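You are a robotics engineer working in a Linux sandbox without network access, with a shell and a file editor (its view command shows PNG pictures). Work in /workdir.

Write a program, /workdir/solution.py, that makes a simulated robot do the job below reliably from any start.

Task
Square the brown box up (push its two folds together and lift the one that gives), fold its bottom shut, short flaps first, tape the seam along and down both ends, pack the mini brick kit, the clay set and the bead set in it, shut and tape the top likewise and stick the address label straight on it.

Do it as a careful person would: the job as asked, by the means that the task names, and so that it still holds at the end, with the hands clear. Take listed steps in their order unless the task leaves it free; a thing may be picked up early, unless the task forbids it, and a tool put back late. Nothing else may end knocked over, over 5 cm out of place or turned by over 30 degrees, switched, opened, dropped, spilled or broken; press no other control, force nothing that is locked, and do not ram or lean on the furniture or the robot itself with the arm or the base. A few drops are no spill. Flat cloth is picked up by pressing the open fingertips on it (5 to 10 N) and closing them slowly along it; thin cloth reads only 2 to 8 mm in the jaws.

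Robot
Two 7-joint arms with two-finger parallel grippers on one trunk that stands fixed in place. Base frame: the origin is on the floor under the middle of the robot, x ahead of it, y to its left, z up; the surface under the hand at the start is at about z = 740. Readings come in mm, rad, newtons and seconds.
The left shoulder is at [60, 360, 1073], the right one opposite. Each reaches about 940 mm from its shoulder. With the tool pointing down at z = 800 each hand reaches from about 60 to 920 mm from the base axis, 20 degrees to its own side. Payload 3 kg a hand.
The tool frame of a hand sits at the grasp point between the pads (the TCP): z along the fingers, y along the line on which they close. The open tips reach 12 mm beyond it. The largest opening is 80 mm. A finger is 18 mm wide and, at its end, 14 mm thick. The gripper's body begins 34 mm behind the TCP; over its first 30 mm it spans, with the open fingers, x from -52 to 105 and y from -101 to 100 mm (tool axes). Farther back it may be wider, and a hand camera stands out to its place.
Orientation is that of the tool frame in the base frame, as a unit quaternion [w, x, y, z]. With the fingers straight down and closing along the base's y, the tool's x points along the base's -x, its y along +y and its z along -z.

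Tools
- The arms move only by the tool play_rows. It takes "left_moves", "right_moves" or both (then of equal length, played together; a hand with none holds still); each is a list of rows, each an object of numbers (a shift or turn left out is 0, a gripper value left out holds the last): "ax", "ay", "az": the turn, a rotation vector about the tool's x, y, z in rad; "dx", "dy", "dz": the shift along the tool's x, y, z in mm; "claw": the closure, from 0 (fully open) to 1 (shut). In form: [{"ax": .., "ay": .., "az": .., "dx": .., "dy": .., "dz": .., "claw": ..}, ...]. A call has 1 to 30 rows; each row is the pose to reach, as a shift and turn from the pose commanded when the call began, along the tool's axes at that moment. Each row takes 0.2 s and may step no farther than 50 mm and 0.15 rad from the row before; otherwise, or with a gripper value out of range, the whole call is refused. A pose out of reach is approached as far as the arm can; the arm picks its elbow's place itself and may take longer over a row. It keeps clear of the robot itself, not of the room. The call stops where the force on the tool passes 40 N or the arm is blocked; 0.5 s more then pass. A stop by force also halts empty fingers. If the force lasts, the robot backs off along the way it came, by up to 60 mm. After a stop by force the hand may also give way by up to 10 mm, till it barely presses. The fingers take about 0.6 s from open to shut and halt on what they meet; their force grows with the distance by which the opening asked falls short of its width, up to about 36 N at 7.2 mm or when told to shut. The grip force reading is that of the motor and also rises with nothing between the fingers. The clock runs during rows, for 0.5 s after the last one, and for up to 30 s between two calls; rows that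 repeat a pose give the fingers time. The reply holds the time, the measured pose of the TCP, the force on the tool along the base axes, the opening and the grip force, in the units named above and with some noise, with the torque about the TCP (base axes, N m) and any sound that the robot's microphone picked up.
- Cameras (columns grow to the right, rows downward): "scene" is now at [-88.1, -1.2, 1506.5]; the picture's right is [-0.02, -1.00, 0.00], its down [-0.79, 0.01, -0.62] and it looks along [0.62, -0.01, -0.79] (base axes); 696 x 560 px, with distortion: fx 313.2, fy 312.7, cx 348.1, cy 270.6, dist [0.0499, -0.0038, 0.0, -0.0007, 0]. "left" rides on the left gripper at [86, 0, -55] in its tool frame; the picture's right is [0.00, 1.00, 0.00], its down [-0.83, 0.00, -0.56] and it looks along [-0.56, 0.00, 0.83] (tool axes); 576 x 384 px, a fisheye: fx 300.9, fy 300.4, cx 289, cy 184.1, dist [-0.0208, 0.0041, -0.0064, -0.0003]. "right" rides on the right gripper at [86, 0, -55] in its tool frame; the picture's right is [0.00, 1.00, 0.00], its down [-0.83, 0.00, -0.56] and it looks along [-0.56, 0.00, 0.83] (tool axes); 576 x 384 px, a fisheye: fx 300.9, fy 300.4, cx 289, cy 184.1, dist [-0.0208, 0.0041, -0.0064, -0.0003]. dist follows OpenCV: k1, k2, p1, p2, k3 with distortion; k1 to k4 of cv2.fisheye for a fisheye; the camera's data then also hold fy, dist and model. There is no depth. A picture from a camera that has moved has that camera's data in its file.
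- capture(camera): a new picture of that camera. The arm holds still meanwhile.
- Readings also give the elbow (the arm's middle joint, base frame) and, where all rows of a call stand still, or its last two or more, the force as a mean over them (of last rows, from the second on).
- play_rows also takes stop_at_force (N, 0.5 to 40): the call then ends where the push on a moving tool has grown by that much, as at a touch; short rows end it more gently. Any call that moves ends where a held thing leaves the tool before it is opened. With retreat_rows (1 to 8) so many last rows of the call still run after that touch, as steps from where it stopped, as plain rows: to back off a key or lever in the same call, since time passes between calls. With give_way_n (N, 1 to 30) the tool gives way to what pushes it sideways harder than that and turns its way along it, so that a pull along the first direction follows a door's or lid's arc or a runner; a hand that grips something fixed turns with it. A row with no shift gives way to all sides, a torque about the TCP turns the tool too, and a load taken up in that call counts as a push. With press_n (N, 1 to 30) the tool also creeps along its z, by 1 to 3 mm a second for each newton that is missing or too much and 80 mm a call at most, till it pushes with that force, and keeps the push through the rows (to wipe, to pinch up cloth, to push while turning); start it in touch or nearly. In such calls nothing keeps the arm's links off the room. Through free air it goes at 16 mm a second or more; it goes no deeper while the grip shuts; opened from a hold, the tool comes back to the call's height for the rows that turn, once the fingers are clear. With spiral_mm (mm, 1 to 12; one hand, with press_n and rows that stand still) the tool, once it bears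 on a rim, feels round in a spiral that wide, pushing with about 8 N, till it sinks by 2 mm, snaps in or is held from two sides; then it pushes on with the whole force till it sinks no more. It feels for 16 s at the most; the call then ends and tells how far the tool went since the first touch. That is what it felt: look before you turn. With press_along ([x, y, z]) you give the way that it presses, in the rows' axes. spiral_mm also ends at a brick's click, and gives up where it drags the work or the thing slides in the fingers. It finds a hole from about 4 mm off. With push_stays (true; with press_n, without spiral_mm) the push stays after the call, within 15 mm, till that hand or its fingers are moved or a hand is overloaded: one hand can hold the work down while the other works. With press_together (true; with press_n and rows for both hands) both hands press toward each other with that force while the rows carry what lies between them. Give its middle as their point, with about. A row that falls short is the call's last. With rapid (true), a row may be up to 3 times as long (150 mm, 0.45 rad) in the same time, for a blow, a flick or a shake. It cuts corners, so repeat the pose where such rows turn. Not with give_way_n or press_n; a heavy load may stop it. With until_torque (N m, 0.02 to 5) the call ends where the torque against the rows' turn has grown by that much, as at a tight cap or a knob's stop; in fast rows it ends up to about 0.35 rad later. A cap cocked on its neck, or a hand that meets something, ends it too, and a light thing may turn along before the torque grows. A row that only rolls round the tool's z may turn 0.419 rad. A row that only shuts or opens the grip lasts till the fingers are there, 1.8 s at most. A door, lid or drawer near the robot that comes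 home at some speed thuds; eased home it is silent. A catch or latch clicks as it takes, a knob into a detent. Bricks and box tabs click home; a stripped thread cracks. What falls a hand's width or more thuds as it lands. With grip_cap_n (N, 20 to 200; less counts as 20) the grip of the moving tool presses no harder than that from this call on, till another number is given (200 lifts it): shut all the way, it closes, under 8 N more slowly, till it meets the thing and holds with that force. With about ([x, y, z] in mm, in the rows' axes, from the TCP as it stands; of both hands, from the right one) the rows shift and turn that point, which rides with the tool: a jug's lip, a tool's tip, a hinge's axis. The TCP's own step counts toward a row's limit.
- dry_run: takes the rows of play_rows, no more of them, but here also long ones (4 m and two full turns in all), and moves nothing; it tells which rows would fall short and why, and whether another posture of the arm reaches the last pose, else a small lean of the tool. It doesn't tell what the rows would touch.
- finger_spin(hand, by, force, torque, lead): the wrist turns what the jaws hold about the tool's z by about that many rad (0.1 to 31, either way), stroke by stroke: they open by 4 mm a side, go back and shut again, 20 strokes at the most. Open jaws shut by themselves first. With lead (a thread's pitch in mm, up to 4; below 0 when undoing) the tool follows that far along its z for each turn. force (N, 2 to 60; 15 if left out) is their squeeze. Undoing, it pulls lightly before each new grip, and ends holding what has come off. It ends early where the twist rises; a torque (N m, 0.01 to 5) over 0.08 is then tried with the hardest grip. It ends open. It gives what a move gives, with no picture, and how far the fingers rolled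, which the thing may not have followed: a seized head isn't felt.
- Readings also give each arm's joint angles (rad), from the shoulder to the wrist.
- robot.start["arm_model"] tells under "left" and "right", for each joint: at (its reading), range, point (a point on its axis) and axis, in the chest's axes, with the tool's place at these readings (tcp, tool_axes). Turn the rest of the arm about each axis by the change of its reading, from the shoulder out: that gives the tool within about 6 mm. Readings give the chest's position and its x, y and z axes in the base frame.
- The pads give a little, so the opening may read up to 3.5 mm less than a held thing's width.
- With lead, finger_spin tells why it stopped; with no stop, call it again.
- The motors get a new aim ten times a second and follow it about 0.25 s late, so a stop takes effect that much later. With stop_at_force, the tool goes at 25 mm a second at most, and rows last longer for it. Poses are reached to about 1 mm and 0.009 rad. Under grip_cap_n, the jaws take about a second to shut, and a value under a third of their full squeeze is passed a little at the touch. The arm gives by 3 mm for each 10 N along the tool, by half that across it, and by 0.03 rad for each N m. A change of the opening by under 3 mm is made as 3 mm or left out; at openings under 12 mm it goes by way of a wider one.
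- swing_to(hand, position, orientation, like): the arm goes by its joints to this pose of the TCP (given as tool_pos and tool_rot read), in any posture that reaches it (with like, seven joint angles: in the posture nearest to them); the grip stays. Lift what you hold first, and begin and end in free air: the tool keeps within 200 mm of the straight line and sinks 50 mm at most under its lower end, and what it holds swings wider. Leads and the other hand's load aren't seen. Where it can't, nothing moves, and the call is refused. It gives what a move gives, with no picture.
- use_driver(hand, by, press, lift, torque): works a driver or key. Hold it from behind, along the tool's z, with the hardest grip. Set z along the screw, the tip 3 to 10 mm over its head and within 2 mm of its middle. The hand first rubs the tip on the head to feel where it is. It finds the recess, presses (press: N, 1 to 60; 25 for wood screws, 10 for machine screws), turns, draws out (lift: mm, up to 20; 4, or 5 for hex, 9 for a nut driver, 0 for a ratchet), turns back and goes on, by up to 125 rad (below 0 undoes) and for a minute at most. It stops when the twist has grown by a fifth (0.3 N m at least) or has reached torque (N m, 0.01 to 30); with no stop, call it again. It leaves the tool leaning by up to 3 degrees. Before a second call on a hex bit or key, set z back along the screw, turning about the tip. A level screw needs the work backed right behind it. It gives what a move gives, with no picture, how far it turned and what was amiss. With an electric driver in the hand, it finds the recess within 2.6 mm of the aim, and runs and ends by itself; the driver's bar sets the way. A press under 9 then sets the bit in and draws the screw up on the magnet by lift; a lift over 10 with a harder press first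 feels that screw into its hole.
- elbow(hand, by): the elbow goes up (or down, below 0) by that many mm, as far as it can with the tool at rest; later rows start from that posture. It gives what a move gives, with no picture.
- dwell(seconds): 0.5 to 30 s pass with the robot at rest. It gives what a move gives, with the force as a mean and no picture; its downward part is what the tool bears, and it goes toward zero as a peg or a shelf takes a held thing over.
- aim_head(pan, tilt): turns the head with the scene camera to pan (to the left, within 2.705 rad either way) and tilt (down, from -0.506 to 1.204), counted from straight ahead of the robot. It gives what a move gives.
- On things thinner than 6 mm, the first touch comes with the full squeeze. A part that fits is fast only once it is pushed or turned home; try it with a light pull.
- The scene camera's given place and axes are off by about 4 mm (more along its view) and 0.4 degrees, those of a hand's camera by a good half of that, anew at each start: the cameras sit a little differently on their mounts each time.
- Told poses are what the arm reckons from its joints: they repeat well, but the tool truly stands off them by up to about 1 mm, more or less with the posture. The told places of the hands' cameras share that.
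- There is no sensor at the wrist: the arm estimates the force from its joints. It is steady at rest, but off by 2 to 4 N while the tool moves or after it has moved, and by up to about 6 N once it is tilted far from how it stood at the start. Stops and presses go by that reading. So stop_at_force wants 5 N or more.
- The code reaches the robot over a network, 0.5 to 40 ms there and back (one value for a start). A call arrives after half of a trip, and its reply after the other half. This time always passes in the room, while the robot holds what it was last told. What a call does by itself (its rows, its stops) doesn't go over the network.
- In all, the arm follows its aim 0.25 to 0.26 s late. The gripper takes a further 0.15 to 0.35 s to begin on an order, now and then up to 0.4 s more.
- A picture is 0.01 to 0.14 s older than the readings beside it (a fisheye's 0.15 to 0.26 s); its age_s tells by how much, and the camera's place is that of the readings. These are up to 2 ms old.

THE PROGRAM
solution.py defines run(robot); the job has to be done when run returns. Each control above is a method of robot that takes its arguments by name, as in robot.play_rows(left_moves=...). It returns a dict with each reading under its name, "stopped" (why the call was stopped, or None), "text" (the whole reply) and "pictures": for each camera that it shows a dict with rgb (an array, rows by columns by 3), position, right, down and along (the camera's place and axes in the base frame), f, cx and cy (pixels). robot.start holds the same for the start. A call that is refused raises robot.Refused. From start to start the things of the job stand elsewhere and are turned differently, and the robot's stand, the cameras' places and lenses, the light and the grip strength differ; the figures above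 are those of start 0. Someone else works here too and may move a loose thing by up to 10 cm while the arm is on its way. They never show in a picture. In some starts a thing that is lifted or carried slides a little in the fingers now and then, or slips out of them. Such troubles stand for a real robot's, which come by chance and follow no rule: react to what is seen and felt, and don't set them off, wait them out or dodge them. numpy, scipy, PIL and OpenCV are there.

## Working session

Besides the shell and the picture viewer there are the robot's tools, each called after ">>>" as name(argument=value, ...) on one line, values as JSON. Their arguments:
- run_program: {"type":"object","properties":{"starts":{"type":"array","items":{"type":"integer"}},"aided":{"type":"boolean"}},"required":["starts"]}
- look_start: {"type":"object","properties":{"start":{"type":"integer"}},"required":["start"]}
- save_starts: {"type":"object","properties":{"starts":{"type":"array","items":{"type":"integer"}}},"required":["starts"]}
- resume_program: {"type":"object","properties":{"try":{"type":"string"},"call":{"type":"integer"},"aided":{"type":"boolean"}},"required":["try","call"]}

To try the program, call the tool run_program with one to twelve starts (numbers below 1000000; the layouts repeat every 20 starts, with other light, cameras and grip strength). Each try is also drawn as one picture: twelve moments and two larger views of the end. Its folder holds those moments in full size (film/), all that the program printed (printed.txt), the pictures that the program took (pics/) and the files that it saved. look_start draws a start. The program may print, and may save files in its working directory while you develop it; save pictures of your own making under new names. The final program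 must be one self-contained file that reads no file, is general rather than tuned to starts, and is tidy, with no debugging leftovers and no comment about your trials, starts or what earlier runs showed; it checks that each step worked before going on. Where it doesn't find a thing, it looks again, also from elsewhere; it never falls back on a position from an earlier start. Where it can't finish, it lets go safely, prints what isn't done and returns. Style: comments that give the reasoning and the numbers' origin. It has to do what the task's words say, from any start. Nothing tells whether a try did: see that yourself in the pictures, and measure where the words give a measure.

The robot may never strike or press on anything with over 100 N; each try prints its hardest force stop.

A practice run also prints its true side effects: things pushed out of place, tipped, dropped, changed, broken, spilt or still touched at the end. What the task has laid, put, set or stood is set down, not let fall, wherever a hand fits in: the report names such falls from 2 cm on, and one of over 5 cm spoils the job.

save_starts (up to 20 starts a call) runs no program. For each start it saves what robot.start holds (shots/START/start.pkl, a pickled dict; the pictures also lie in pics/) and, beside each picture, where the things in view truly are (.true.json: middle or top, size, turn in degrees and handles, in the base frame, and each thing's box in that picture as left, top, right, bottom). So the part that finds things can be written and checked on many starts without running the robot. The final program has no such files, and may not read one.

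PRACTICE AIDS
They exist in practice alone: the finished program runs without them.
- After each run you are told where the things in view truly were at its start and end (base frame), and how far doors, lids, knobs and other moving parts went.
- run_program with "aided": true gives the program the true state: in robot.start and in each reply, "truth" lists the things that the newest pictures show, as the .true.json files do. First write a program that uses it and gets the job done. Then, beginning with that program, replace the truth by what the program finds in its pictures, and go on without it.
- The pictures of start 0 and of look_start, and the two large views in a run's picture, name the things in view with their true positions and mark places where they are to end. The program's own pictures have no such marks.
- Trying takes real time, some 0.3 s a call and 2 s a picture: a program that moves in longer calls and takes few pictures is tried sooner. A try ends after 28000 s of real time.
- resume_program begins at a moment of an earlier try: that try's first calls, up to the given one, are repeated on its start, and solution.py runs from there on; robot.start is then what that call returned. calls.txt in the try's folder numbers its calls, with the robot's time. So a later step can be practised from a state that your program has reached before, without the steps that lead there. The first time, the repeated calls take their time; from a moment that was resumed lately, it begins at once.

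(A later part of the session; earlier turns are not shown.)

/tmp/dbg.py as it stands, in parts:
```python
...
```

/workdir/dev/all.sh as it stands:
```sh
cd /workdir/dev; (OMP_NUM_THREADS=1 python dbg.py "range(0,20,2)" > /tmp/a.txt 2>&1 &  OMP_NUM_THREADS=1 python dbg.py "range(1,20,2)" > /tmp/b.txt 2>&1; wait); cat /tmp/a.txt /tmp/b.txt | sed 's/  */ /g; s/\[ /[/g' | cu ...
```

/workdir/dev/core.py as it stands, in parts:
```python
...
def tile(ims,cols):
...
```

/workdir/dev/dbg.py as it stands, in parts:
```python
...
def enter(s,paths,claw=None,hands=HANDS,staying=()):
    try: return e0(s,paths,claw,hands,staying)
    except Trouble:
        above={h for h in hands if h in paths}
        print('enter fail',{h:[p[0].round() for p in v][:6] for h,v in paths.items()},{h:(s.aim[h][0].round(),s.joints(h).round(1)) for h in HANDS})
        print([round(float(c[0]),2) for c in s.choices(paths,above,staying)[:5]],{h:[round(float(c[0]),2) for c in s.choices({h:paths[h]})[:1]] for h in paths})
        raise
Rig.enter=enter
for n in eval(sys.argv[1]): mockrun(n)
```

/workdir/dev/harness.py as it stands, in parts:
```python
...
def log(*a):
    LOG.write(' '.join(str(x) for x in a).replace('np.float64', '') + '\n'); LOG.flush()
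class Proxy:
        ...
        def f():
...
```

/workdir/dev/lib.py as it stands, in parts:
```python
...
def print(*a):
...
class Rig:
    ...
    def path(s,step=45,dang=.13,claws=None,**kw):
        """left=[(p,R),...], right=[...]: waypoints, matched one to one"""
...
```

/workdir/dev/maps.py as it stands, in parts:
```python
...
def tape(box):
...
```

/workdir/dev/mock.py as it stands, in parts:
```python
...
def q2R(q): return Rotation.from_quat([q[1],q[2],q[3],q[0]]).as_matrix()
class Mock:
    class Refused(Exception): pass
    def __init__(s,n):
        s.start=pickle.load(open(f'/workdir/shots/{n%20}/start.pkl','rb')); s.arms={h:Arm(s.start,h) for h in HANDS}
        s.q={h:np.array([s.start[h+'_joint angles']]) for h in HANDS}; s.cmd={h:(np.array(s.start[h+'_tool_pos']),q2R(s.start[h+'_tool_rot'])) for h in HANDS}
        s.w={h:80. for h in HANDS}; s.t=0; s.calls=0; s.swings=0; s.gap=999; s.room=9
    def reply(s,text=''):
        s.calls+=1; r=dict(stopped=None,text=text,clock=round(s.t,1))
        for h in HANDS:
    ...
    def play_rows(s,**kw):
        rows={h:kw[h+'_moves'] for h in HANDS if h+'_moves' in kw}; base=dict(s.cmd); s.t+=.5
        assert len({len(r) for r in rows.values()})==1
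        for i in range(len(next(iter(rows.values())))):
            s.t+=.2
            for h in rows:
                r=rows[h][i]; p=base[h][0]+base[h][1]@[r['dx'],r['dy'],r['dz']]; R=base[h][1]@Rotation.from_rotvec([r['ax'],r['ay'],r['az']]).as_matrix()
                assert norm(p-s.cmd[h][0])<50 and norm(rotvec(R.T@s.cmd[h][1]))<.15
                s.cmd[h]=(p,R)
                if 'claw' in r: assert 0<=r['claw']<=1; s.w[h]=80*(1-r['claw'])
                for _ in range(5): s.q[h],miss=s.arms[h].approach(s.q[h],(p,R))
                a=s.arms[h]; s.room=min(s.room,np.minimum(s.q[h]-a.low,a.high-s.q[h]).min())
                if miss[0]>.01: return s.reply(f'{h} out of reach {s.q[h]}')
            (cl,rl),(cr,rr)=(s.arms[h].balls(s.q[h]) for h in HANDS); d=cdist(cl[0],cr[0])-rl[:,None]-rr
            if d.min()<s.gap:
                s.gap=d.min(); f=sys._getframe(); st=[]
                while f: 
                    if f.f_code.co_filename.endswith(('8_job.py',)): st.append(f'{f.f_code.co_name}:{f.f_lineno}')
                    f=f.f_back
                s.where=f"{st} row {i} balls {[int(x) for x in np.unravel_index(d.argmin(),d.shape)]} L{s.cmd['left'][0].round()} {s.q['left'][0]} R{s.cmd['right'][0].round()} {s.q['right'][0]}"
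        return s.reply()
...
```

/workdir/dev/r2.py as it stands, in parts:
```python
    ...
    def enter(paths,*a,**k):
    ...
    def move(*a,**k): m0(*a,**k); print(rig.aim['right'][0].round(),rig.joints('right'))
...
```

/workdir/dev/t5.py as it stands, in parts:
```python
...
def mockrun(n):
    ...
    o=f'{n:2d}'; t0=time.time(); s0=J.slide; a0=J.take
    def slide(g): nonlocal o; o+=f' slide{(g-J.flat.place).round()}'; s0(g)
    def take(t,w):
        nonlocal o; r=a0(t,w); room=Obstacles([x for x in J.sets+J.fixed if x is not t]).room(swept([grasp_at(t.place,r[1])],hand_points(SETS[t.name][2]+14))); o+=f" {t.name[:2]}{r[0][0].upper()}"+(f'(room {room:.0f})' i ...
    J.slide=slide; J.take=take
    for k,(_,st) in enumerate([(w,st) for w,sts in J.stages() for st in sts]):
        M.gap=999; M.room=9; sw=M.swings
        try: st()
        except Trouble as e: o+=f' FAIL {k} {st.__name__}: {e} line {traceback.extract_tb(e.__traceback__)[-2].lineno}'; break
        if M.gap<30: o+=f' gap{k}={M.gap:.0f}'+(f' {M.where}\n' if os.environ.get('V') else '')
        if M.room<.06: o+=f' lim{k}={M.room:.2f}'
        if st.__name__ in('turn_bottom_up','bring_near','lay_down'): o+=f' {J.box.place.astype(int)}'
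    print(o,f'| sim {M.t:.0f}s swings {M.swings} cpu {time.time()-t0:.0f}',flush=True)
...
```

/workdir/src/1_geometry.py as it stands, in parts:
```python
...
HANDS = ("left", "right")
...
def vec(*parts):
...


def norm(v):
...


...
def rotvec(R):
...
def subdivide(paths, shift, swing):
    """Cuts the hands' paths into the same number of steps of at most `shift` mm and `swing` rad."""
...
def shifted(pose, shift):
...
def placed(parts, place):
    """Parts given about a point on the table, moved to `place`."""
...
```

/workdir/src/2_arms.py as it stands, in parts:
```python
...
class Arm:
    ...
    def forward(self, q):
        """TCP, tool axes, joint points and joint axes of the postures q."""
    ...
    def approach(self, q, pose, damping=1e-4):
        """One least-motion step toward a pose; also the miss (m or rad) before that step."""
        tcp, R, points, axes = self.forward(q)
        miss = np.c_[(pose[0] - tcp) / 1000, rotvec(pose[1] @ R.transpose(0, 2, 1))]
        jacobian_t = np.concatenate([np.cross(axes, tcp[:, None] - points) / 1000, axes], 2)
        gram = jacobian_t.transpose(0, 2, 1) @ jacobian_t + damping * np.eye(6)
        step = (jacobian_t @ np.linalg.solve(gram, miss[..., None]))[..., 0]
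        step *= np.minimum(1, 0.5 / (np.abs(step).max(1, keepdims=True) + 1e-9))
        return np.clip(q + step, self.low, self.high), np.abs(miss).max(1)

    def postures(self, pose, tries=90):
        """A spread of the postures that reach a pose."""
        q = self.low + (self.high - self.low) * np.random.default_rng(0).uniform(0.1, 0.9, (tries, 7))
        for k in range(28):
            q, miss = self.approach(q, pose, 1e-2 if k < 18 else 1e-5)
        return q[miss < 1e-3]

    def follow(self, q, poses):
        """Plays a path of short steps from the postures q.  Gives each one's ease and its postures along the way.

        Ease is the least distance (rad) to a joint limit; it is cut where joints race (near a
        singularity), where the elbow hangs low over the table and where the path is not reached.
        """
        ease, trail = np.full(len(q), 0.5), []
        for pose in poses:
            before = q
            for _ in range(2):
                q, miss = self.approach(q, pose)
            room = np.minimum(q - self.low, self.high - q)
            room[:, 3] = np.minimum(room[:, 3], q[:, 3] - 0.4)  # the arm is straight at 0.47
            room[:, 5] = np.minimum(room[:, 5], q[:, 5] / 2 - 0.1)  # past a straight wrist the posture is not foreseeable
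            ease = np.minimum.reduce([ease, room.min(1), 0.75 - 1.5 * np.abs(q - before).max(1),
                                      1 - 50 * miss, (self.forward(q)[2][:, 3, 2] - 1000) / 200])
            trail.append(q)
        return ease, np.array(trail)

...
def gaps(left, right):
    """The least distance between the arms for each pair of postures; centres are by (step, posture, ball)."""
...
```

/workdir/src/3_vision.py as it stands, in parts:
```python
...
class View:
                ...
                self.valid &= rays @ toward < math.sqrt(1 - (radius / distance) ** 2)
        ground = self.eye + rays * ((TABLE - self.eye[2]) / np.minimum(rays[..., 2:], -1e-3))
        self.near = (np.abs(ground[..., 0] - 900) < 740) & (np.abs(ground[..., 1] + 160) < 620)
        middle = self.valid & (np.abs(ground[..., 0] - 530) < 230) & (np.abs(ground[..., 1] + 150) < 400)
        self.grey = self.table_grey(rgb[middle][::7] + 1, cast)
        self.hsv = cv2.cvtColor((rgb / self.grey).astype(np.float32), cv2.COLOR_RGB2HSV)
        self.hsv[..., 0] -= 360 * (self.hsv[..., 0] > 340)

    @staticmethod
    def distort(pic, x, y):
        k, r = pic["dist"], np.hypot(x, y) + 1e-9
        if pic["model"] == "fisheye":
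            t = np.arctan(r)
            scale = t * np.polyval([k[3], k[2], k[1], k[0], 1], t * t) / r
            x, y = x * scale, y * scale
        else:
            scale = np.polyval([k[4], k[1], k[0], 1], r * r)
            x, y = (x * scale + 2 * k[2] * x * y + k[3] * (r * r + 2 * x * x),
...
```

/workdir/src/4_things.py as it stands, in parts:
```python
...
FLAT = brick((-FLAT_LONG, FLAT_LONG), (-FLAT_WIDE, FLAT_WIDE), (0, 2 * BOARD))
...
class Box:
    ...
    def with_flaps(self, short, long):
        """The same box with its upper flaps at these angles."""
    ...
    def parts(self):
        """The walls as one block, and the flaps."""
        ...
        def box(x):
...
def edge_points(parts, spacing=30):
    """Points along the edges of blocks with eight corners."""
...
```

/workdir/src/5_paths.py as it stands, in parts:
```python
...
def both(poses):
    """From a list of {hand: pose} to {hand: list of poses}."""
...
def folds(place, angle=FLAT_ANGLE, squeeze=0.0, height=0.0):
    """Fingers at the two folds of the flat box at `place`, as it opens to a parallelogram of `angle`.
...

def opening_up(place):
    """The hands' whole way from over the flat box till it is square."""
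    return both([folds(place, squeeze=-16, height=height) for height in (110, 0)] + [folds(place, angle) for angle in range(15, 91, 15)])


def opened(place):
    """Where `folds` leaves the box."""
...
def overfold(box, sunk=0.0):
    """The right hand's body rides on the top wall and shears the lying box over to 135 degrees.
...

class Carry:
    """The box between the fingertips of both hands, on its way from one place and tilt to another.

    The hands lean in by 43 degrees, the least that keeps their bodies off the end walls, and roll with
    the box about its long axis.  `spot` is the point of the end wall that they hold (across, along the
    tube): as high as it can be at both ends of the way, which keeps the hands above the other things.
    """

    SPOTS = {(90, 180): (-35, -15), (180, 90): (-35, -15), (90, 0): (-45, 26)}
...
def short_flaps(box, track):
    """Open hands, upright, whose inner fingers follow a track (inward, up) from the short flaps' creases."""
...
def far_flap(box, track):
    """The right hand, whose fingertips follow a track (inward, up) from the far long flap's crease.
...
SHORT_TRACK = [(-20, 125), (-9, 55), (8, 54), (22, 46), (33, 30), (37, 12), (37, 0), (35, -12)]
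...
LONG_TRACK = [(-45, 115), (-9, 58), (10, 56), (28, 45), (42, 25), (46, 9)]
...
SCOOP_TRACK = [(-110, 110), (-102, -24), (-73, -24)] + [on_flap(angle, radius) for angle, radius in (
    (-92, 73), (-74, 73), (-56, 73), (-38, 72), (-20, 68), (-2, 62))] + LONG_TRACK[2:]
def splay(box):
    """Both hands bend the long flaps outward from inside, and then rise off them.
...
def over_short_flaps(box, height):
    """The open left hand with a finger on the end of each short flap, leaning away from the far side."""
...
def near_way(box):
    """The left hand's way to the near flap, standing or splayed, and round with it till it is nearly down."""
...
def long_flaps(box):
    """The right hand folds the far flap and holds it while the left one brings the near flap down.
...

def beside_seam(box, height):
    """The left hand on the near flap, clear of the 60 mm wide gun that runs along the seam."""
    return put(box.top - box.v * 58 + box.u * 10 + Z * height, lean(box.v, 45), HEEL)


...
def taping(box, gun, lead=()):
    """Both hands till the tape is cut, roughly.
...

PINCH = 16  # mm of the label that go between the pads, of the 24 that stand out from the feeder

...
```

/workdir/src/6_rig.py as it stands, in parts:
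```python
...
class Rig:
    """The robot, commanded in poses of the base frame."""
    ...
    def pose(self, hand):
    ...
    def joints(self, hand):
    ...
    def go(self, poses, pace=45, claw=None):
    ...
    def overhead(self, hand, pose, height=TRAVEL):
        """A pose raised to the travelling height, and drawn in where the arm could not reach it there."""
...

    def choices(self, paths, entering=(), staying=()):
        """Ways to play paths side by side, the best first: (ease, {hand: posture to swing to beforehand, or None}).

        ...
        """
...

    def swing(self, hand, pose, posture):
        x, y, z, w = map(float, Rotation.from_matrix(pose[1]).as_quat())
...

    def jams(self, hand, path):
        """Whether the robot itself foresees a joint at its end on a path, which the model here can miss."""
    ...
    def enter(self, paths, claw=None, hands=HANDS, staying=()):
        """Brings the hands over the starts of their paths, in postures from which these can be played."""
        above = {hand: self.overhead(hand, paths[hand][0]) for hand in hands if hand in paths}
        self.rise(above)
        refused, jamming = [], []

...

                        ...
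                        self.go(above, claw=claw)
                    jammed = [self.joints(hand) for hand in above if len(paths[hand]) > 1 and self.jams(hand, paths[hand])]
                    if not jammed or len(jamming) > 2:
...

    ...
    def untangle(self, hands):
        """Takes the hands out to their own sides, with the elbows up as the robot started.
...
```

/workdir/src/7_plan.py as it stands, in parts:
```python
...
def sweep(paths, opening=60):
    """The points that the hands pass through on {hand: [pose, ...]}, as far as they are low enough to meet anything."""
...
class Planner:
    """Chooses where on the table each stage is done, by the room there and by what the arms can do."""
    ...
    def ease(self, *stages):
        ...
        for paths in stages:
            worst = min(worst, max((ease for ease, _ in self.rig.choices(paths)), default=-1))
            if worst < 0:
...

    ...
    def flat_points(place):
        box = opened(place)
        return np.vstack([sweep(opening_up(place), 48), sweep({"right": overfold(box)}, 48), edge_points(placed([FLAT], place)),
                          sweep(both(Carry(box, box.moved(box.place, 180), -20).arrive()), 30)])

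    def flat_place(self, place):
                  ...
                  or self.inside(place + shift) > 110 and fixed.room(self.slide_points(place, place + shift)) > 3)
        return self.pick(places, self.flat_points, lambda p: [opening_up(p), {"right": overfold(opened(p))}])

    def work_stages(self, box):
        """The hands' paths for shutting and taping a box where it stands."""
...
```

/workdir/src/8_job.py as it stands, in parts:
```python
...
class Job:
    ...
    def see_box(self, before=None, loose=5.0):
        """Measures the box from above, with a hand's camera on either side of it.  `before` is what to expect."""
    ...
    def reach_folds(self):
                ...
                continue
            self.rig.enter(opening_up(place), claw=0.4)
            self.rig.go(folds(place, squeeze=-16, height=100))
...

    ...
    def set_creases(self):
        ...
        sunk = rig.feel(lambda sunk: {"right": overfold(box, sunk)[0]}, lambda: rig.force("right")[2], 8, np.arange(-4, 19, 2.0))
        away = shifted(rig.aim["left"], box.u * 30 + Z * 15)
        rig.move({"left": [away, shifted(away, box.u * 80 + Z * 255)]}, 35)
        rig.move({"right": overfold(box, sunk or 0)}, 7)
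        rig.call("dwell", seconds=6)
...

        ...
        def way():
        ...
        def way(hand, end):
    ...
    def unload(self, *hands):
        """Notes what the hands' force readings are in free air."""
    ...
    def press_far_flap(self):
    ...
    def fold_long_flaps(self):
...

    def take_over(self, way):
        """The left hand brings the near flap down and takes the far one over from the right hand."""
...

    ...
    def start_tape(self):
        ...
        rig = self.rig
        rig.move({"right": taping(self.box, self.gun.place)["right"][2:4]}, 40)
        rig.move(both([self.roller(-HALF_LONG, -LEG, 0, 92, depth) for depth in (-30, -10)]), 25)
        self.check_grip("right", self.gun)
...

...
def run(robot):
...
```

```bash
cd /workdir; python - <<'E'
import re
def sub(p,a,b,n=1):
    s=open(p).read(); assert s.count(a)>=1,(p,a); s=s.replace(a,b) if n==0 else s.replace(a,b,n); open(p,'w').write(s)
sub('src/2_arms.py','q[:, 5] / 2 - 0.1)','q[:, 5] - 0.1)')
sub('src/5_paths.py','''def opening_up(place):
    """The hands' whole way from over the flat box till it is square."""
    return both([folds(place, squeeze=-16, height=height) for height in (110, 0)] + [folds(place, angle) for angle in range(15, 91, 15)])


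''','')
sub('src/5_paths.py','''class Carry:''','''def stepping_back(pose, box):
    """The left hand's way out from under the leaning box."""
    return [shifted(pose, box.u * 30 + Z * 15), shifted(pose, box.u * 110 + Z * 270)]


def squaring(place):
    """The hands' whole way from over the flat box till its creases are set."""
    paths = both([folds(place, squeeze=-16, height=height) for height in (110, 0)]
                 + [folds(place, angle) for angle in range(15, 91, 15)])
    shear, away = overfold(opened(place)), stepping_back(paths["left"][-1], opened(place))
    return {"left": paths["left"] + away + away[-1:] * len(shear), "right": paths["right"] + shear[:1] * 2 + shear}


class Carry:''')
sub('src/7_plan.py','''        return np.vstack([sweep(opening_up(place), 48), sweep({"right": overfold(box)}, 48), edge_points(placed([FLAT], place)),''','''        return np.vstack([sweep(squaring(place), 48), edge_points(placed([FLAT], place)),''')
sub('src/7_plan.py','''lambda p: [opening_up(p), {"right": overfold(opened(p))}])''','''lambda place: [squaring(place)])''')
sub('src/8_job.py','self.rig.enter(opening_up(place), claw=0.4)','self.rig.enter(squaring(place), claw=0.4)')
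sub('src/8_job.py','''        away = shifted(rig.aim["left"], box.u * 30 + Z * 15)
        rig.move({"left": [away, shifted(away, box.u * 80 + Z * 255)]}, 35)
''','''        rig.move({"left": stepping_back(rig.aim["left"], box)}, 35)
''')
sub('src/8_job.py','''        rig.move({"right": taping(self.box, self.gun.place)["right"][2:4]}, 40)
''','''        way = {hand: path[2:] for hand, path in taping(self.box, self.gun.place).items()}
        rig.go({"right": way["right"][0]}, 25)
        rig.enter(way, hands=["right"], staying=["left"])
        rig.go({"right": way["right"][1]}, 40)
''')
E
grep -n "opening_up" src/* dev/t*.py; cat dev/core.py; time bash dev/all.sh
```

```text
dev/t4.py:10:rep('open',opening_up(L['brown box']))
import glob,json,pickle,sys,os
for f in sorted(glob.glob('/workdir/src/[1-9]_*.py')): exec(compile(open(f).read(),f,'exec'))
np.set_printoptions(suppress=True,precision=1,linewidth=200)
def load(f):
    f=f[:-4] if f.endswith('.png') else f
    p=json.load(open(f+'.json')); p['rgb']=cv2.imread(f+'.png')[...,::-1].copy(); return p
def truths(n):
    T={}
    for f in glob.glob(f'/workdir/shots/{n}/pics/*.true.json'):
        for t in json.load(open(f))['things']: T[t['name']]=t
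    return T
def tile(ims,cols):
    H=max(i.shape[0] for i in ims);W=max(i.shape[1] for i in ims)
    ims=[np.pad(i,((0,H-i.shape[0]+2),(0,W-i.shape[1]+2),(0,0))) for i in ims]
    while len(ims)%cols: ims.append(np.zeros_like(ims[0]))
    return np.vstack([np.hstack(ims[i:i+cols]) for i in range(0,len(ims),cols)])
def show(view,shapes=(),mask=None):
    h=view.hsv.copy(); h[...,0]%=360; im=np.clip(cv2.cvtColor(h,cv2.COLOR_HSV2BGR)*130,0,255).astype(np.uint8); im[~view.valid]//=3
    if mask is not None:
        cv2.drawContours(im,cv2.findContours(mask.astype(np.uint8),cv2.RETR_LIST,cv2.CHAIN_APPROX_NONE)[0],-1,(255,255,0),1)
    for parts in shapes:
        w,n,_=outline(view,parts)
        for p in view.pixels(w@np.vstack(parts)): cv2.circle(im,tuple(np.round(p*4).astype(int).tolist()),3,(0,255,255),-1,shift=2)
    return im
 0 [420 -150 68] [480 -220 90] [430 -150 68] brL clL(room -1) beR gap21=16 | sim 608s swings 28 cpu 39
 2 clL slide[-15. 30. 0.] [430 -180 61] [480 -140 90] [430 -180 61] brR clL beR | sim 637s swings 27 cpu 62
 4 [470 -180 68] [500 -240 90] [470 -180 61] brL clL beR | sim 598s swings 25 cpu 21
 6 brR [430 -150 68] [460 -200 90] [440 -150 68] brR clL(room 3) beR gap21=29 | sim 634s swings 34 cpu 42
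 8 brL slide[-30. 0. 8.] [440 -180 68] [480 -180 90] [430 -150 68] brL clL beR(room -2) | sim 630s swings 25 cpu 34
10 [430 -180 61] [480 -180 90] [430 -180 61] brL clL(room 3) beL(room -3) | sim 596s swings 26 cpu 63
12 [430 -150 68] [460 -220 90] [430 -150 68] brL clL beR | sim 588s swings 22 cpu 33
14 [430 -150 68] [480 -160 90] [430 -150 68] brL clL beL(room -3) | sim 597s swings 24 cpu 33
enter fail {'left': [array([208., -117., 956.]), array([213., -119., 821.]), array([241., -131., 821.]), array([237., -130., 848.]), array([239., -132., 870.]), array([247., -136., 890.])], 'right': [array([505., -537., 1100.]), array([505., -537., 1100.]), array([505., -537., 1100.]), array([505., -537., 1100.]), array([505., -
[-0.27, -0.27, -0.27, -0.27, -0.27] {'left': [0.14], 'right': [0.41]}
16 slide[0. -15. 0.] [430 -150 68] [460 -180 90] [430 -150 68] brL clL(room 3) beR FAIL 21 fold_long_flaps: the arms find no posture for the next step line 5 | sim 467s swings 29 cpu 48
18 slide[-30. 15. 16.] [440 -210 61] FAIL 13 lay_down: a pose was out of reach line 292 | sim 237s swings 8 cpu 47
 1 [420 -180 61] [480 -140 90] [410 -150 68] brR clL(room 4) beR | sim 606s swings 28 cpu 73
enter fail {'left': [array([214., -121., 956.]), array([218., -123., 821.]), array([244., -138., 821.]), array([241., -137., 848.]), array([243., -139., 870.]), array([250., -144., 890.])], 'right': [array([507., -456., 1100.]), array([507., -456., 1100.]), array([507., -456., 1100.]), array([507., -456., 1100.]), array([507., -
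[-0.4, -0.4, -0.4, -0.4, -0.4] {'left': [0.18], 'right': [0.34]}
 3 slide[-15. 0. 0.] [430 -180 61] [480 -160 90] [430 -180 61] brR clL beL FAIL 21 fold_long_flaps: the arms find no posture for the next step line 5 | sim 465s swings 25 cpu 67
 5 slide[0. 30. 0.] [440 -180 68] [460 -180 90] [430 -150 68] brL clL(room 3) beL | sim 603s swings 23 cpu 33
 7 [420 -150 68] [480 -200 90] [430 -150 68] brR clL beL gap21=16 | sim 608s swings 30 cpu 38
 9 slide[0. -15. 8.] FAIL 4 turn_bottom_up: there is no place on the table where the arms can do the next step line 109 | sim 70s swings 2 cpu 73
11 [440 -180 68] [480 -180 90] [430 -150 68] brL clL beR gap21=29 | sim 608s swings 31 cpu 26
13 [420 -180 61] [480 -180 90] [430 -180 61] brL clL beR | sim 604s swings 31 cpu 65
15 [410 -150 61] [460 -160 90] [430 -180 61] brR clL(room -4) beL | sim 597s swings 29 cpu 119
17 slide[-15. -15. 0.] [440 -180 68] [480 -180 90] [430 -150 68] brL clL(room 3) beR gap21=29 | sim 618s swings 29 cpu 31
19 [440 -180 68] [480 -180 90] [430 -150 68] brL clL beR(room -6) | sim 594s swings 22 cpu 30
real	9m16.115s
user	16m2.414s
sys	0m4.536s
```

```bash
cd /workdir/dev; cat > p1.py <<'E'
src=open('/workdir/dev/t5.py').read().rsplit("if __name__",1)[0]
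exec(src)
import cProfile,pstats
cProfile.run('mockrun(0)','/tmp/prof')
pstats.Stats('/tmp/prof').sort_stats('tottime').print_stats(12)
E
OMP_NUM_THREADS=1 python p1.py | cut -c1-150
```

```text
 0 [ 420 -150   68] [ 480 -220   90] [ 430 -150   68] brL clL(room -1) beR gap21=16 | sim 608s swings 28 cpu 39
Fri Dec 25 00:43:42 2026    /tmp/prof

         18508479 function calls (18494397 primitive calls) in 39.095 seconds

   Ordered by: internal time
   List reduced from 557 to 12 due to restriction <12>

   ncalls  tottime  percall  cumtime  percall filename:lineno(function)
   423843    6.990    0.000    6.990    0.000 {method 'reduce' of 'numpy.ufunc' objects}
     4332    6.826    0.002    6.826    0.002 {built-in method scipy.spatial._distance_pybind.cdist_euclidean}
    54604    4.276    0.000    5.621    0.000 /workdir/src/2_arms.py:25(forward)
      172    4.242    0.025   17.492    0.102 /workdir/src/2_arms.py:88(gaps)
    72827    1.700    0.000    7.843    0.000 /workdir/src/1_geometry.py:61(rotvec)
    40066    1.441    0.000   15.378    0.000 /workdir/src/2_arms.py:38(approach)
      172    0.551    0.003   33.367    0.194 /workdir/src/6_rig.py:81(choices)
```

```bash
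cd /workdir; cat > dev/ed.py <<'E'
def sub(p,a,b,n=1):
    p='/workdir/src/'+[f for f in __import__('os').listdir('/workdir/src') if f.startswith(str(p))][0]
    s=open(p).read(); assert s.count(a)>=1,(p,a); assert n==0 or s.count(a)==n,(p,a,s.count(a)); open(p,'w').write(s.replace(a,b))
def between(p,a,b,new):
    p='/workdir/src/'+[f for f in __import__('os').listdir('/workdir/src') if f.startswith(str(p))][0]
    s=open(p).read(); assert s.count(a)==1,(p,a,s.count(a)); i=s.index(a); j=s.index(b,i) if b else len(s); open(p,'w').write(s[:i]+new+s[j:])
E
PYTHONPATH=dev python - <<'E'
from ed import *
sub(2,'''        miss = np.c_[(pose[0] - tcp) / 1000, rotvec(pose[1] @ R.transpose(0, 2, 1))]
''','''        twist = pose[1] @ R.transpose(0, 2, 1)
        sine = (twist - twist.transpose(0, 2, 1))[:, (2, 0, 1), (1, 2, 0)] / 2
        size = np.linalg.norm(sine, axis=1) + 1e-12
        angle = np.arctan2(size, (np.trace(twist, axis1=1, axis2=2) - 1) / 2)
        miss = np.hstack([(pose[0] - tcp) / 1000, sine * (angle / size)[:, None]])
''')
sub(2,'''    def postures(self, pose, tries=90):''','''    def postures(self, pose, tries=140):''')
sub(2,'''        return q[miss < 1e-3]
''','''        found = np.zeros((0, 7))
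        for posture in q[miss < 1e-3]:
            if (np.abs(found - posture).max(1) > 0.12).all():
                found = np.vstack([found, posture])
        return found
''')
between(6,'    def choices(self','    def swing(self','''    def scores(self, paths, entering, staying):
        """The ease of playing paths side by side, for each left posture with each right one; and those postures.

        A hand that is `entering` comes to its path from above, as it stands (None) or after a swing.  One
        that is `staying` goes on from where it is.  Any other is free to choose its posture later.
        """
        steps = subdivide({hand: [self.aim[hand] if hand in staying else self.overhead(hand, path[0]), *path]
                           for hand, path in paths.items()}, 40, 0.14)
        lead = subdivide({hand: [self.aim[hand], steps[hand][0]] for hand in entering}, 40, 0.14)
        count, waiting = max(map(len, steps.values())), max(map(len, lead.values()), default=0)
        eases, postures, hopeful, balls = {}, {}, {}, {}
        for hand, arm in self.arms.items():
            now = self.joints(hand)
            ease, starts, trail = vec(0.5), [None], np.tile(now, (count, 1, 1))
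            if hand in staying:
                ease, trail = arm.follow(now, steps[hand])
            elif hand in entering:
                lead_ease, way = arm.follow(now, lead[hand])
                starts = np.vstack([way[-1], arm.postures(steps[hand][0])])
                ease, trail = arm.follow(starts, steps[hand])
                ease[0] = min(ease[0], lead_ease[0])
                # A swing takes time and is less foreseeable, so it has to be clearly better.
                ease[1:] -= np.clip(ease[1:], 0, 0.5) * (0.4 + 0.03 * np.abs(starts[1:] - now).sum(1))
                starts = [None, *starts[1:]]
            elif hand in paths:
                starts = np.vstack([now, arm.postures(steps[hand][0])])
                ease, trail = arm.follow(starts, steps[hand])
            trail = np.concatenate([np.tile(now, (waiting, len(ease), 1)), trail])
            if hand in entering:
                trail[:waiting, 0] = way[:, 0]
            hopeful[hand] = ease > min(ease.max(), 0) - 0.05
            centres, radii = arm.balls(trail[::2, hopeful[hand]].reshape(-1, 7))
            centres = centres.reshape(-1, hopeful[hand].sum(), len(radii), 3)
            if (entering or staying) and hand in paths.keys() - {*entering, *staying}:  # till then, it stands there
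                centres = np.concatenate([centres, np.broadcast_to(arm.balls(now)[0], centres.shape)], 2)
                radii = np.tile(radii, 2)
            eases[hand], postures[hand], balls[hand] = ease, starts, (centres, radii)
        score = np.minimum.outer(eases["left"], eases["right"])
        if entering or staying or len(paths) == 2:
            apart = np.full(score.shape, -9.0)  # the robot stops by itself where these balls come within 30 mm
            apart[np.ix_(hopeful["left"], hopeful["right"])] = (gaps(balls["left"], balls["right"]) - 30) / 100
            score = np.minimum(score, apart)
        return score + 1e-3 * np.add.outer(eases["left"], eases["right"]), postures

    def choices(self, paths, entering=(), staying=()):
        """Ways to play paths, the best first: (ease, {hand: posture to swing to beforehand, or None}).

        `paths` may be a list of such, which the left hand plays from one posture while the right one changes its own.
        """
        first, *others = paths if isinstance(paths, list) else [paths]
        score, postures = self.scores(first, entering, staying)
        for other in others:
            score = np.minimum(score, self.scores(other, entering, staying)[0].max(1, keepdims=True))
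        order = np.dstack(np.unravel_index(np.argsort(-score, axis=None), score.shape))[0]
        return [(score[i, j], {"left": postures["left"][i], "right": postures["right"][j]}) for i, j in order]

''')
E
grep -n "scooping\|long_flaps\|near_way\|taping(" src/*
```

```text
src/5_paths.py:193:def near_way(box):
src/5_paths.py:202:def long_flaps(box):
src/5_paths.py:208:    left = near_way(box)[:1] * len(right) * box.splayed + near_way(box)
src/5_paths.py:212:def scooping(box):
src/5_paths.py:263:def taping(box, gun, lead=()):
src/7_plan.py:78:        stages = [taping(box, self.gun.place, near_way(box)), long_flaps(box), both(short_flaps(box, SHORT_TRACK))]
src/7_plan.py:79:        return stages + [both(splay(box)), scooping(box)] * box.splayed
src/8_job.py:363:    def fold_long_flaps(self):
src/8_job.py:376:            rig.enter(taping(self.box, self.gun.place, near_way(self.box)), 0, hands=["left"])
src/8_job.py:379:        self.approach(lambda: long_flaps(self.box), {"left": 0, "right": 0.7}, left_first)
src/8_job.py:380:        way, count = long_flaps(self.box), len(LONG_TRACK)
src/8_job.py:392:            rig.enter(long_flaps(self.box), 0.7, hands=["right"])
src/8_job.py:395:        self.approach(lambda: scooping(self.box), {"left": 0, "right": 0.7}, right_first)
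src/8_job.py:396:        box, way = self.box, scooping(self.box)
src/8_job.py:403:        way = near_way(box)
src/8_job.py:404:        rig.enter(taping(box, self.gun.place, way), 0, hands=["left"])
src/8_job.py:427:            rig.enter(taping(self.box, self.gun.place), 0.2, hands=["right"], staying=["left"])
src/8_job.py:485:        way = {hand: path[2:] for hand, path in taping(self.box, self.gun.place).items()}
src/8_job.py:597:        tape = [self.fold_long_flaps, self.fetch_gun, self.start_tape, self.make_way, self.finish_tape,
```

```bash
cd /workdir; PYTHONPATH=dev python - <<'E'
from ed import *
between(5,'def long_flaps(box):','def beside_seam','''def long_flaps(box):
    """The right hand folds the far flap and holds it while the left one brings the near flap down.

    The empty box would slide away from one hand, so standing flaps are begun together.  Splayed ones
    take turns, and the left hand holds the short flaps down till the far one lies on them.
    """
    right, left = far_flap(box, LONG_TRACK), near_way(box)
    if box.splayed:
        right = far_flap(box, SCOOP_TRACK[:1] + SCOOP_TRACK)
        left = [over_short_flaps(box, height) for height in [55] + [0] * len(SCOOP_TRACK) + [110]] + left
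    return {"left": left, "right": right + right[-1:] * (len(left) - len(right))}


''')
sub(5,'''PINCH = 16''','''def shutting(box, gun):
    """The left arm folds and holds the flaps in one posture; the right one has one for the flap and one for the gun."""
    flaps = long_flaps(box)
    return [taping(box, gun, flaps["left"]), flaps]


PINCH = 16''')
between(7,'''        stages = [taping(box''','''    @staticmethod
    def carry_points''','''        return [shutting(box, self.gun.place), both(short_flaps(box, SHORT_TRACK))] + [both(splay(box))] * box.splayed

    def work_points(self, box):
        (tape, flaps), *others = self.work_stages(box)
        splayed = box.with_flaps(0, -87 * (box.tilt == 0)).parts()
        return np.vstack([sweep({"left": tape["left"], "right": tape["right"][-11:]}), *map(sweep, [flaps, *others]),
                          edge_points(splayed[:1] + splayed[5:])])

''')
sub(7,'max((ease for ease, _ in self.rig.choices(paths)), default=-1))','self.rig.choices(paths)[0][0])')
between(8,'''    def fold_long_flaps(self):''','''    def take_over''','''    def fold_long_flaps(self):
        rig = self.rig

        def left_first():
            """The left arm keeps its posture till the tape is on, so it chooses first."""
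            rig.untangle(["right"])
            rig.enter(shutting(self.box, self.gun.place), 0, hands=["left"])
            return ["left"]

        self.see_box()
        self.approach(lambda: long_flaps(self.box), {"left": 0, "right": 0.7}, left_first)
        left, right = long_flaps(self.box).values()
        if self.box.splayed:
            count = len(SCOOP_TRACK) + 1
            rig.go({"left": left[1]}, 8)
            rig.move({"right": right[:3]}, 30)
            self.unload("right")
            rig.move({"right": right[3:count]}, 8)
            self.press_far_flap()
            rig.move({"left": left[count:count + 3]}, 25)
            self.unload("left")
            self.take_over(left[count + 3:])
        else:
            count = len(LONG_TRACK)
            rig.move({"left": left[:2], "right": right[:2]}, 25)
            self.unload(*HANDS)
            rig.move({"left": left[2:count], "right": right[2:count]}, 6)
            self.press_far_flap()
            self.take_over(left[count:])

''')
sub(6,'''        above = {hand: self.overhead(hand, paths[hand][0]) for hand in hands if hand in paths}
''','''        ahead = paths[0] if isinstance(paths, list) else paths
        above = {hand: self.overhead(hand, ahead[hand][0]) for hand in hands if hand in ahead}
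''')
sub(6,'if len(paths[hand]) > 1 and self.jams(hand, paths[hand])]','if len(ahead[hand]) > 1 and self.jams(hand, ahead[hand])]')
E
sed -i 's/^    try: return e0(s,paths,claw,hands,staying)$/    try: return e0(s,paths,claw,hands,staying)/; s/^        above={h for h in hands if h in paths}$/        paths=paths[0] if isinstance(paths,list) else paths; above={h for h in hands if h in paths}/' dev/dbg.py
cd dev; (OMP_NUM_THREADS=1 python dbg.py "[16,0,18]" > /tmp/a.txt 2>&1 &  OMP_NUM_THREADS=1 python dbg.py "[3,9]" > /tmp/b.txt 2>&1; wait); cat /tmp/a.txt /tmp/b.txt | sed 's/  */ /g; s/\[ /[/g' | cut -c1-330
```

```text
16 slide[0. -15. 0.] [440 -180 68] [460 -180 90] [430 -150 68] brL clL(room 3) beR lim21=0.00 | sim 607s swings 25 cpu 11
 0 [440 -180 68] [480 -220 90] [420 -150 68] brL clL(room -1) beR lim21=0.00 gap28=21 | sim 611s swings 29 cpu 12
18 slide[-30. 15. 16.] [440 -210 61] FAIL 13 lay_down: a pose was out of reach line 292 | sim 240s swings 9 cpu 28
 3 slide[-15. 0. 0.] [420 -150 68] [480 -160 90] [430 -150 68] brR clL beL lim21=0.00 | sim 602s swings 22 cpu 13
 9 slide[0. -15. 8.] [440 -180 68] [480 -180 90] [430 -150 68] brR clL(room 3) beL lim21=0.00 | sim 608s swings 25 cpu 11
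```

```bash
cd /workdir/dev; python - <<'E'
s=open('mock.py').read()
s=s.replace("""a=s.arms[h]; s.room=min(s.room,np.minimum(s.q[h]-a.low,a.high-s.q[h]).min())""","""a=s.arms[h]; rm=np.minimum(s.q[h]-a.low,a.high-s.q[h]).min()
                if rm<s.room: s.room=rm; s.lim=f"{stack()} {h} row {i} {p.round()} {s.q[h][0]}\"""")
s=s.replace("class Mock:","""def stack():
    f=sys._getframe(); st=[]
    while f:
        if f.f_code.co_filename.endswith(('8_job.py','6_rig.py')) and f.f_code.co_name not in('call','move','go'): st.append(f'{f.f_code.co_name}:{f.f_lineno}')
        f=f.f_back
    return st
class Mock:""")
open('mock.py','w').write(s)
s=open('t5.py').read()
s=s.replace("o+=f' lim{k}={M.room:.2f}'","o+=f' lim{k}={M.room:.2f}'+(f' {M.lim}\\n' if os.environ.get('V') else '')")
s=s.replace("line {traceback.extract_tb(e.__traceback__)[-2].lineno}'","{[(f.name,f.lineno) for f in traceback.extract_tb(e.__traceback__)][1:]} {M.q}'")
open('t5.py','w').write(s)
E
(V=1 OMP_NUM_THREADS=1 python dbg.py "[18]" > /tmp/a.txt 2>&1 &  V=1 OMP_NUM_THREADS=1 python dbg.py "[3,0]" > /tmp/b.txt 2>&1; wait); cat /tmp/a.txt /tmp/b.txt | sed 's/  */ /g; s/\[ /[/g' | cut -c1-430
```

```text
18 slide[-30. 15. 16.] [440 -210 61] FAIL 13 lay_down: a pose was out of reach [('lay_down', 305), ('carry', 292), ('move', 56)] {'left': array([[0.5, 1.5, 1.2, 0.1, -0.1, 2.3, -0.6]]), 'right': array([[-0.7, -0. , 0.3, 2.5, 0.8, 1.7, -1.4]])} | sim 240s swings 9 cpu 29
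 3 slide[-15. 0. 0.] [420 -150 68] [480 -160 90] [430 -150 68] brR clL beL lim21=0.00 ['fold_long_flaps:382'] left row 16 [212. -119. 843.] [-0.2 -1.7 1.8 2.4 1.6 1.1 0.6]
 | sim 602s swings 22 cpu 13
 0 [440 -180 68] [480 -220 90] [420 -150 68] brL clL(room -1) beR lim21=0.00 ['fold_long_flaps:382'] left row 16 [202. -119. 843.] [-0.1 -1.7 1.8 2.4 1.6 1.1 0.6]
 gap28=21 ['see_box:61', 'peel_label:520', 'stick_label:539'] row 3 balls [20, 7] L[368. -118. 1000.] [-0.5 -1.4 1.6 2.3 1.6 0.7 -0.1] R[442. -616. 1000.] [-2. -0.9 1.3 2.5 1.3 1.2 -1.7]
 | sim 611s swings 29 cpu 12
```

```bash
cd /workdir/dev; cat >> dbg.py <<'E'
E
python - <<'E'
s=open('dbg.py').read()
s=s.replace("Rig.enter=enter","""Rig.enter=enter
if os.environ.get('E'):
    c0=Rig.choices
    def choices(s,paths,entering=(),staying=()):
        r=c0(s,paths,entering,staying); st=stack()
        if any(w in ' '.join(st) for w in os.environ['E'].split(',')) and (entering or staying): print('   ',st,list(entering),list(staying),round(r[0][0],2),r[0][1])
        return r
    Rig.choices=choices
    p0=Planner.pick
    def pick(s,o,p,st):
        r=p0(s,o,p,st); print('   pick',stack(),[round(s.ease(x),2) for x in st(r)]); return r
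    Planner.pick=pick""")
open('dbg.py','w').write(s)
E
(E=lay_down V=1 OMP_NUM_THREADS=1 python dbg.py "[18]" > /tmp/a.txt 2>&1 &  E=fold_long V=1 OMP_NUM_THREADS=1 python dbg.py "[3]" > /tmp/b.txt 2>&1; wait); cat /tmp/a.txt /tmp/b.txt | sed 's/  */ /g; s/\[ /[/g; s/np.float64//g' | cut -c1-250
```

```text
 pick ['reach_folds:202'] [(0.18)]
 pick ['reach_folds:202'] [(0.18)]
 pick ['turn_bottom_up:302'] [(0.07), (0.07), (0.11), (0.19)]
 pick ['lay_down:305'] [(0.06), (0.34)]
 ['rise:195', 'enter:157', 'approach:271', 'carry:285', 'lay_down:305'] [] ['left', 'right'] 0.3 {'left': None, 'right': None}
 ['enter:165', 'approach:271', 'carry:285', 'lay_down:305'] ['left', 'right'] [] 0.03 {'left': array([-0.4, 1.5, 1.7, 1.5, -0.2, 1.8, -0.2]), 'right': None}
18 slide[-30. 15. 16.] [440 -210 61] FAIL 13 lay_down: a pose was out of reach [('lay_down', 305), ('carry', 292), ('move', 56)] {'left': array([[0.5, 1.5, 1.2, 0.1, -0.1, 2.3, -0.6]]), 'right': array([[-0.7, -0. , 0.3, 2.5, 0.8, 1.7, -1.4]])} | sim 
 pick ['reach_folds:202'] [(0.48)]
 pick ['reach_folds:202'] [(0.48)]
 pick ['turn_bottom_up:302'] [0.5, (0.32), (0.12), (0.19)]
 ['rise:195', 'enter:157', 'see_box:61', 'fold_long_flaps:372'] [] ['left', 'right'] 0.26 {'left': None, 'right': None}
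 ['enter:165', 'see_box:61', 'fold_long_flaps:372'] ['left', 'right'] [] 0.36 {'left': None, 'right': None}
 ['enter:165', 'left_first:369', 'approach:270', 'fold_long_flaps:373'] ['left'] [] 0.1 {'left': None, 'right': array([-2. , 1.2, 2.1, 2.4, -1.1, 1.4, 0.7])}
 ['enter:165', 'approach:271', 'fold_long_flaps:373'] ['right'] ['left'] 0.12 {'left': None, 'right': None}
 ['rise:195', 'enter:157', 'take_over:402', 'fold_long_flaps:391'] [] ['right'] 0.45 {'left': None, 'right': None}
 ['enter:165', 'take_over:402', 'fold_long_flaps:391'] ['right'] [] 0.5 {'left': None, 'right': None}
 pick ['lay_down:305'] [(0.29), (0.2)]
 pick ['stand_up:308'] [(0.2)]
 pick ['bring_near:312'] [(0.16), (0.15), (0.49)]
 ['rise:195', 'enter:157', 'see_box:61', 'fold_long_flaps:372'] [] ['left', 'right'] 0.17 {'left': None, 'right': None}
 ['enter:165', 'see_box:61', 'fold_long_flaps:372'] ['left', 'right'] [] 0.36 {'left': None, 'right': None}
 ['enter:165', 'left_first:369', 'approach:270', 'fold_long_flaps:373'] ['left'] [] -0.03 {'left': array([-0.8, -1.3, 1.2, 2. , 1.2, 1.5, -0.1]), 'right': array([1.2, -1.2, -1. , 2.4, -1.1, 1.4, 0.7])}
 ['enter:165', 'left_first:369', 'approach:270', 'fold_long_flaps:373'] ['left'] [] -0.03 {'left': array([-0.8, -1.3, 1.2, 2. , 1.2, 1.5, -0.1]), 'right': array([-2. , 1.2, 2.1, 2.4, -1.1, 1.4, 0.7])}
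 ['enter:165', 'approach:271', 'fold_long_flaps:373'] ['right'] ['left'] 0.0 {'left': None, 'right': None}
 ['rise:195', 'enter:157', 'take_over:402', 'fold_long_flaps:384'] [] ['right'] 0.45 {'left': None, 'right': None}
 ['enter:165', 'take_over:402', 'fold_long_flaps:384'] ['right'] [] 0.5 {'left': None, 'right': None}
 3 slide[-15. 0. 0.] [420 -150 68] [480 -160 90] [430 -150 68] brR clL beL lim21=0.00 ['fold_long_flaps:382'] left row 16 [212. -119. 843.] [-0.2 -1.7 1.8 2.4 1.6 1.1 0.6]
 | sim 602s swings 22 cpu 15
```

```bash
cd /workdir; PYTHONPATH=dev python - <<'E'
from ed import *
sub(6,'''            centres = centres.reshape(-1, hopeful[hand].sum(), len(radii), 3)
            if (entering or staying) and hand in paths.keys() - {*entering, *staying}:  # till then, it stands there
                centres = np.concatenate([centres, np.broadcast_to(arm.balls(now)[0], centres.shape)], 2)
                radii = np.tile(radii, 2)
            eases[hand], postures[hand], balls[hand] = ease, starts, (centres, radii)
''','''            eases[hand], postures[hand] = ease, starts
            balls[hand] = centres.reshape(-1, hopeful[hand].sum(), len(radii), 3), radii
''')
sub(2,'''                q, miss = self.approach(q, pose)
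            room''','''                q = self.approach(q, pose)[0]
            tcp, _, points, _ = self.forward(q)
            room''')
sub(2,'''                                      1 - 50 * miss, (self.forward(q)[2][:, 3, 2] - 1000) / 200])''','''                                      0.6 - np.linalg.norm(tcp - pose[0], axis=1) / 3, (points[:, 3, 2] - 1000) / 200])''')
sub(2,'q[:, 3] - 0.4)  # the arm is straight at 0.47','q[:, 3] - 0.47)  # there the arm is straight')
E
time bash dev/all.sh
```

```text
 0 [440 -180 68] [480 -220 90] [430 -150 68] brL clL(room -1) beR | sim 588s swings 22 cpu 12
 2 clL slide[-15. 30. 0.] [440 -180 68] [480 -140 90] [430 -150 68] brR clL beR | sim 625s swings 28 cpu 14
 4 [470 -180 68] [500 -240 90] [470 -120 68] brL gap17=23 clL beR | sim 596s swings 25 cpu 11
 6 brR [440 -180 68] [460 -200 90] [430 -150 68] brR clL(room 3) beR | sim 611s swings 31 cpu 17
 8 brL slide[-30. 0. 8.] [440 -180 68] [480 -180 90] [430 -150 68] brL clL beR(room -2) | sim 626s swings 26 cpu 14
10 [440 -180 68] [480 -180 90] [430 -150 68] brL clL(room 3) beL(room -3) | sim 591s swings 24 cpu 12
12 [440 -180 68] [460 -220 90] [430 -150 68] brL clL beR | sim 595s swings 25 cpu 13
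14 [440 -180 68] [480 -160 90] [430 -150 68] brL clL beL(room -3) | sim 593s swings 20 cpu 11
16 slide[0. -15. 0.] [440 -180 68] [460 -180 90] [430 -150 68] brL clL(room 3) beR | sim 599s swings 22 cpu 12
18 slide[-30. 15. 16.] [450 -210 68] gap6=20 [500 -300 110] [440 -210 61] brR clL beL | sim 600s swings 23 cpu 33
 1 [440 -180 68] [480 -140 90] [450 -150 68] brR clL(room 4) beR | sim 594s swings 26 cpu 18
 3 slide[-15. 0. 0.] [440 -180 68] [480 -160 90] [430 -150 68] brR clL beL | sim 595s swings 22 cpu 11
 5 slide[0. 30. 0.] [440 -180 68] [460 -180 90] [430 -150 68] brL clL(room 3) beL | sim 612s swings 28 cpu 12
 7 [440 -180 68] [480 -200 90] lim14=0.00 [430 -150 68] brR clL beL gap28=16 | sim 597s swings 30 cpu 12
 9 slide[0. -15. 8.] [440 -180 68] [480 -180 90] [430 -150 68] brR clL(room 3) beL | sim 597s swings 22 cpu 13
11 [440 -180 68] [480 -180 90] [430 -150 68] brL clL beR | sim 586s swings 22 cpu 12
13 [440 -180 68] [480 -180 90] [430 -150 68] brL clL beR | sim 583s swings 22 cpu 19
15 [410 -150 68] [460 -160 90] [430 -180 61] brR clL(room -4) beL | sim 594s swings 29 cpu 19
17 slide[-15. -15. 0.] [440 -180 68] [480 -180 90] [430 -150 68] brL clL(room 3) beR | sim 610s swings 27 cpu 12
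19 [440 -180 68] [480 -180 90] [430 -150 68] brL clL beR(room -6) | sim 594s swings 22 cpu 12
real	2m29.940s
user	4m42.386s
sys	0m5.899s
```

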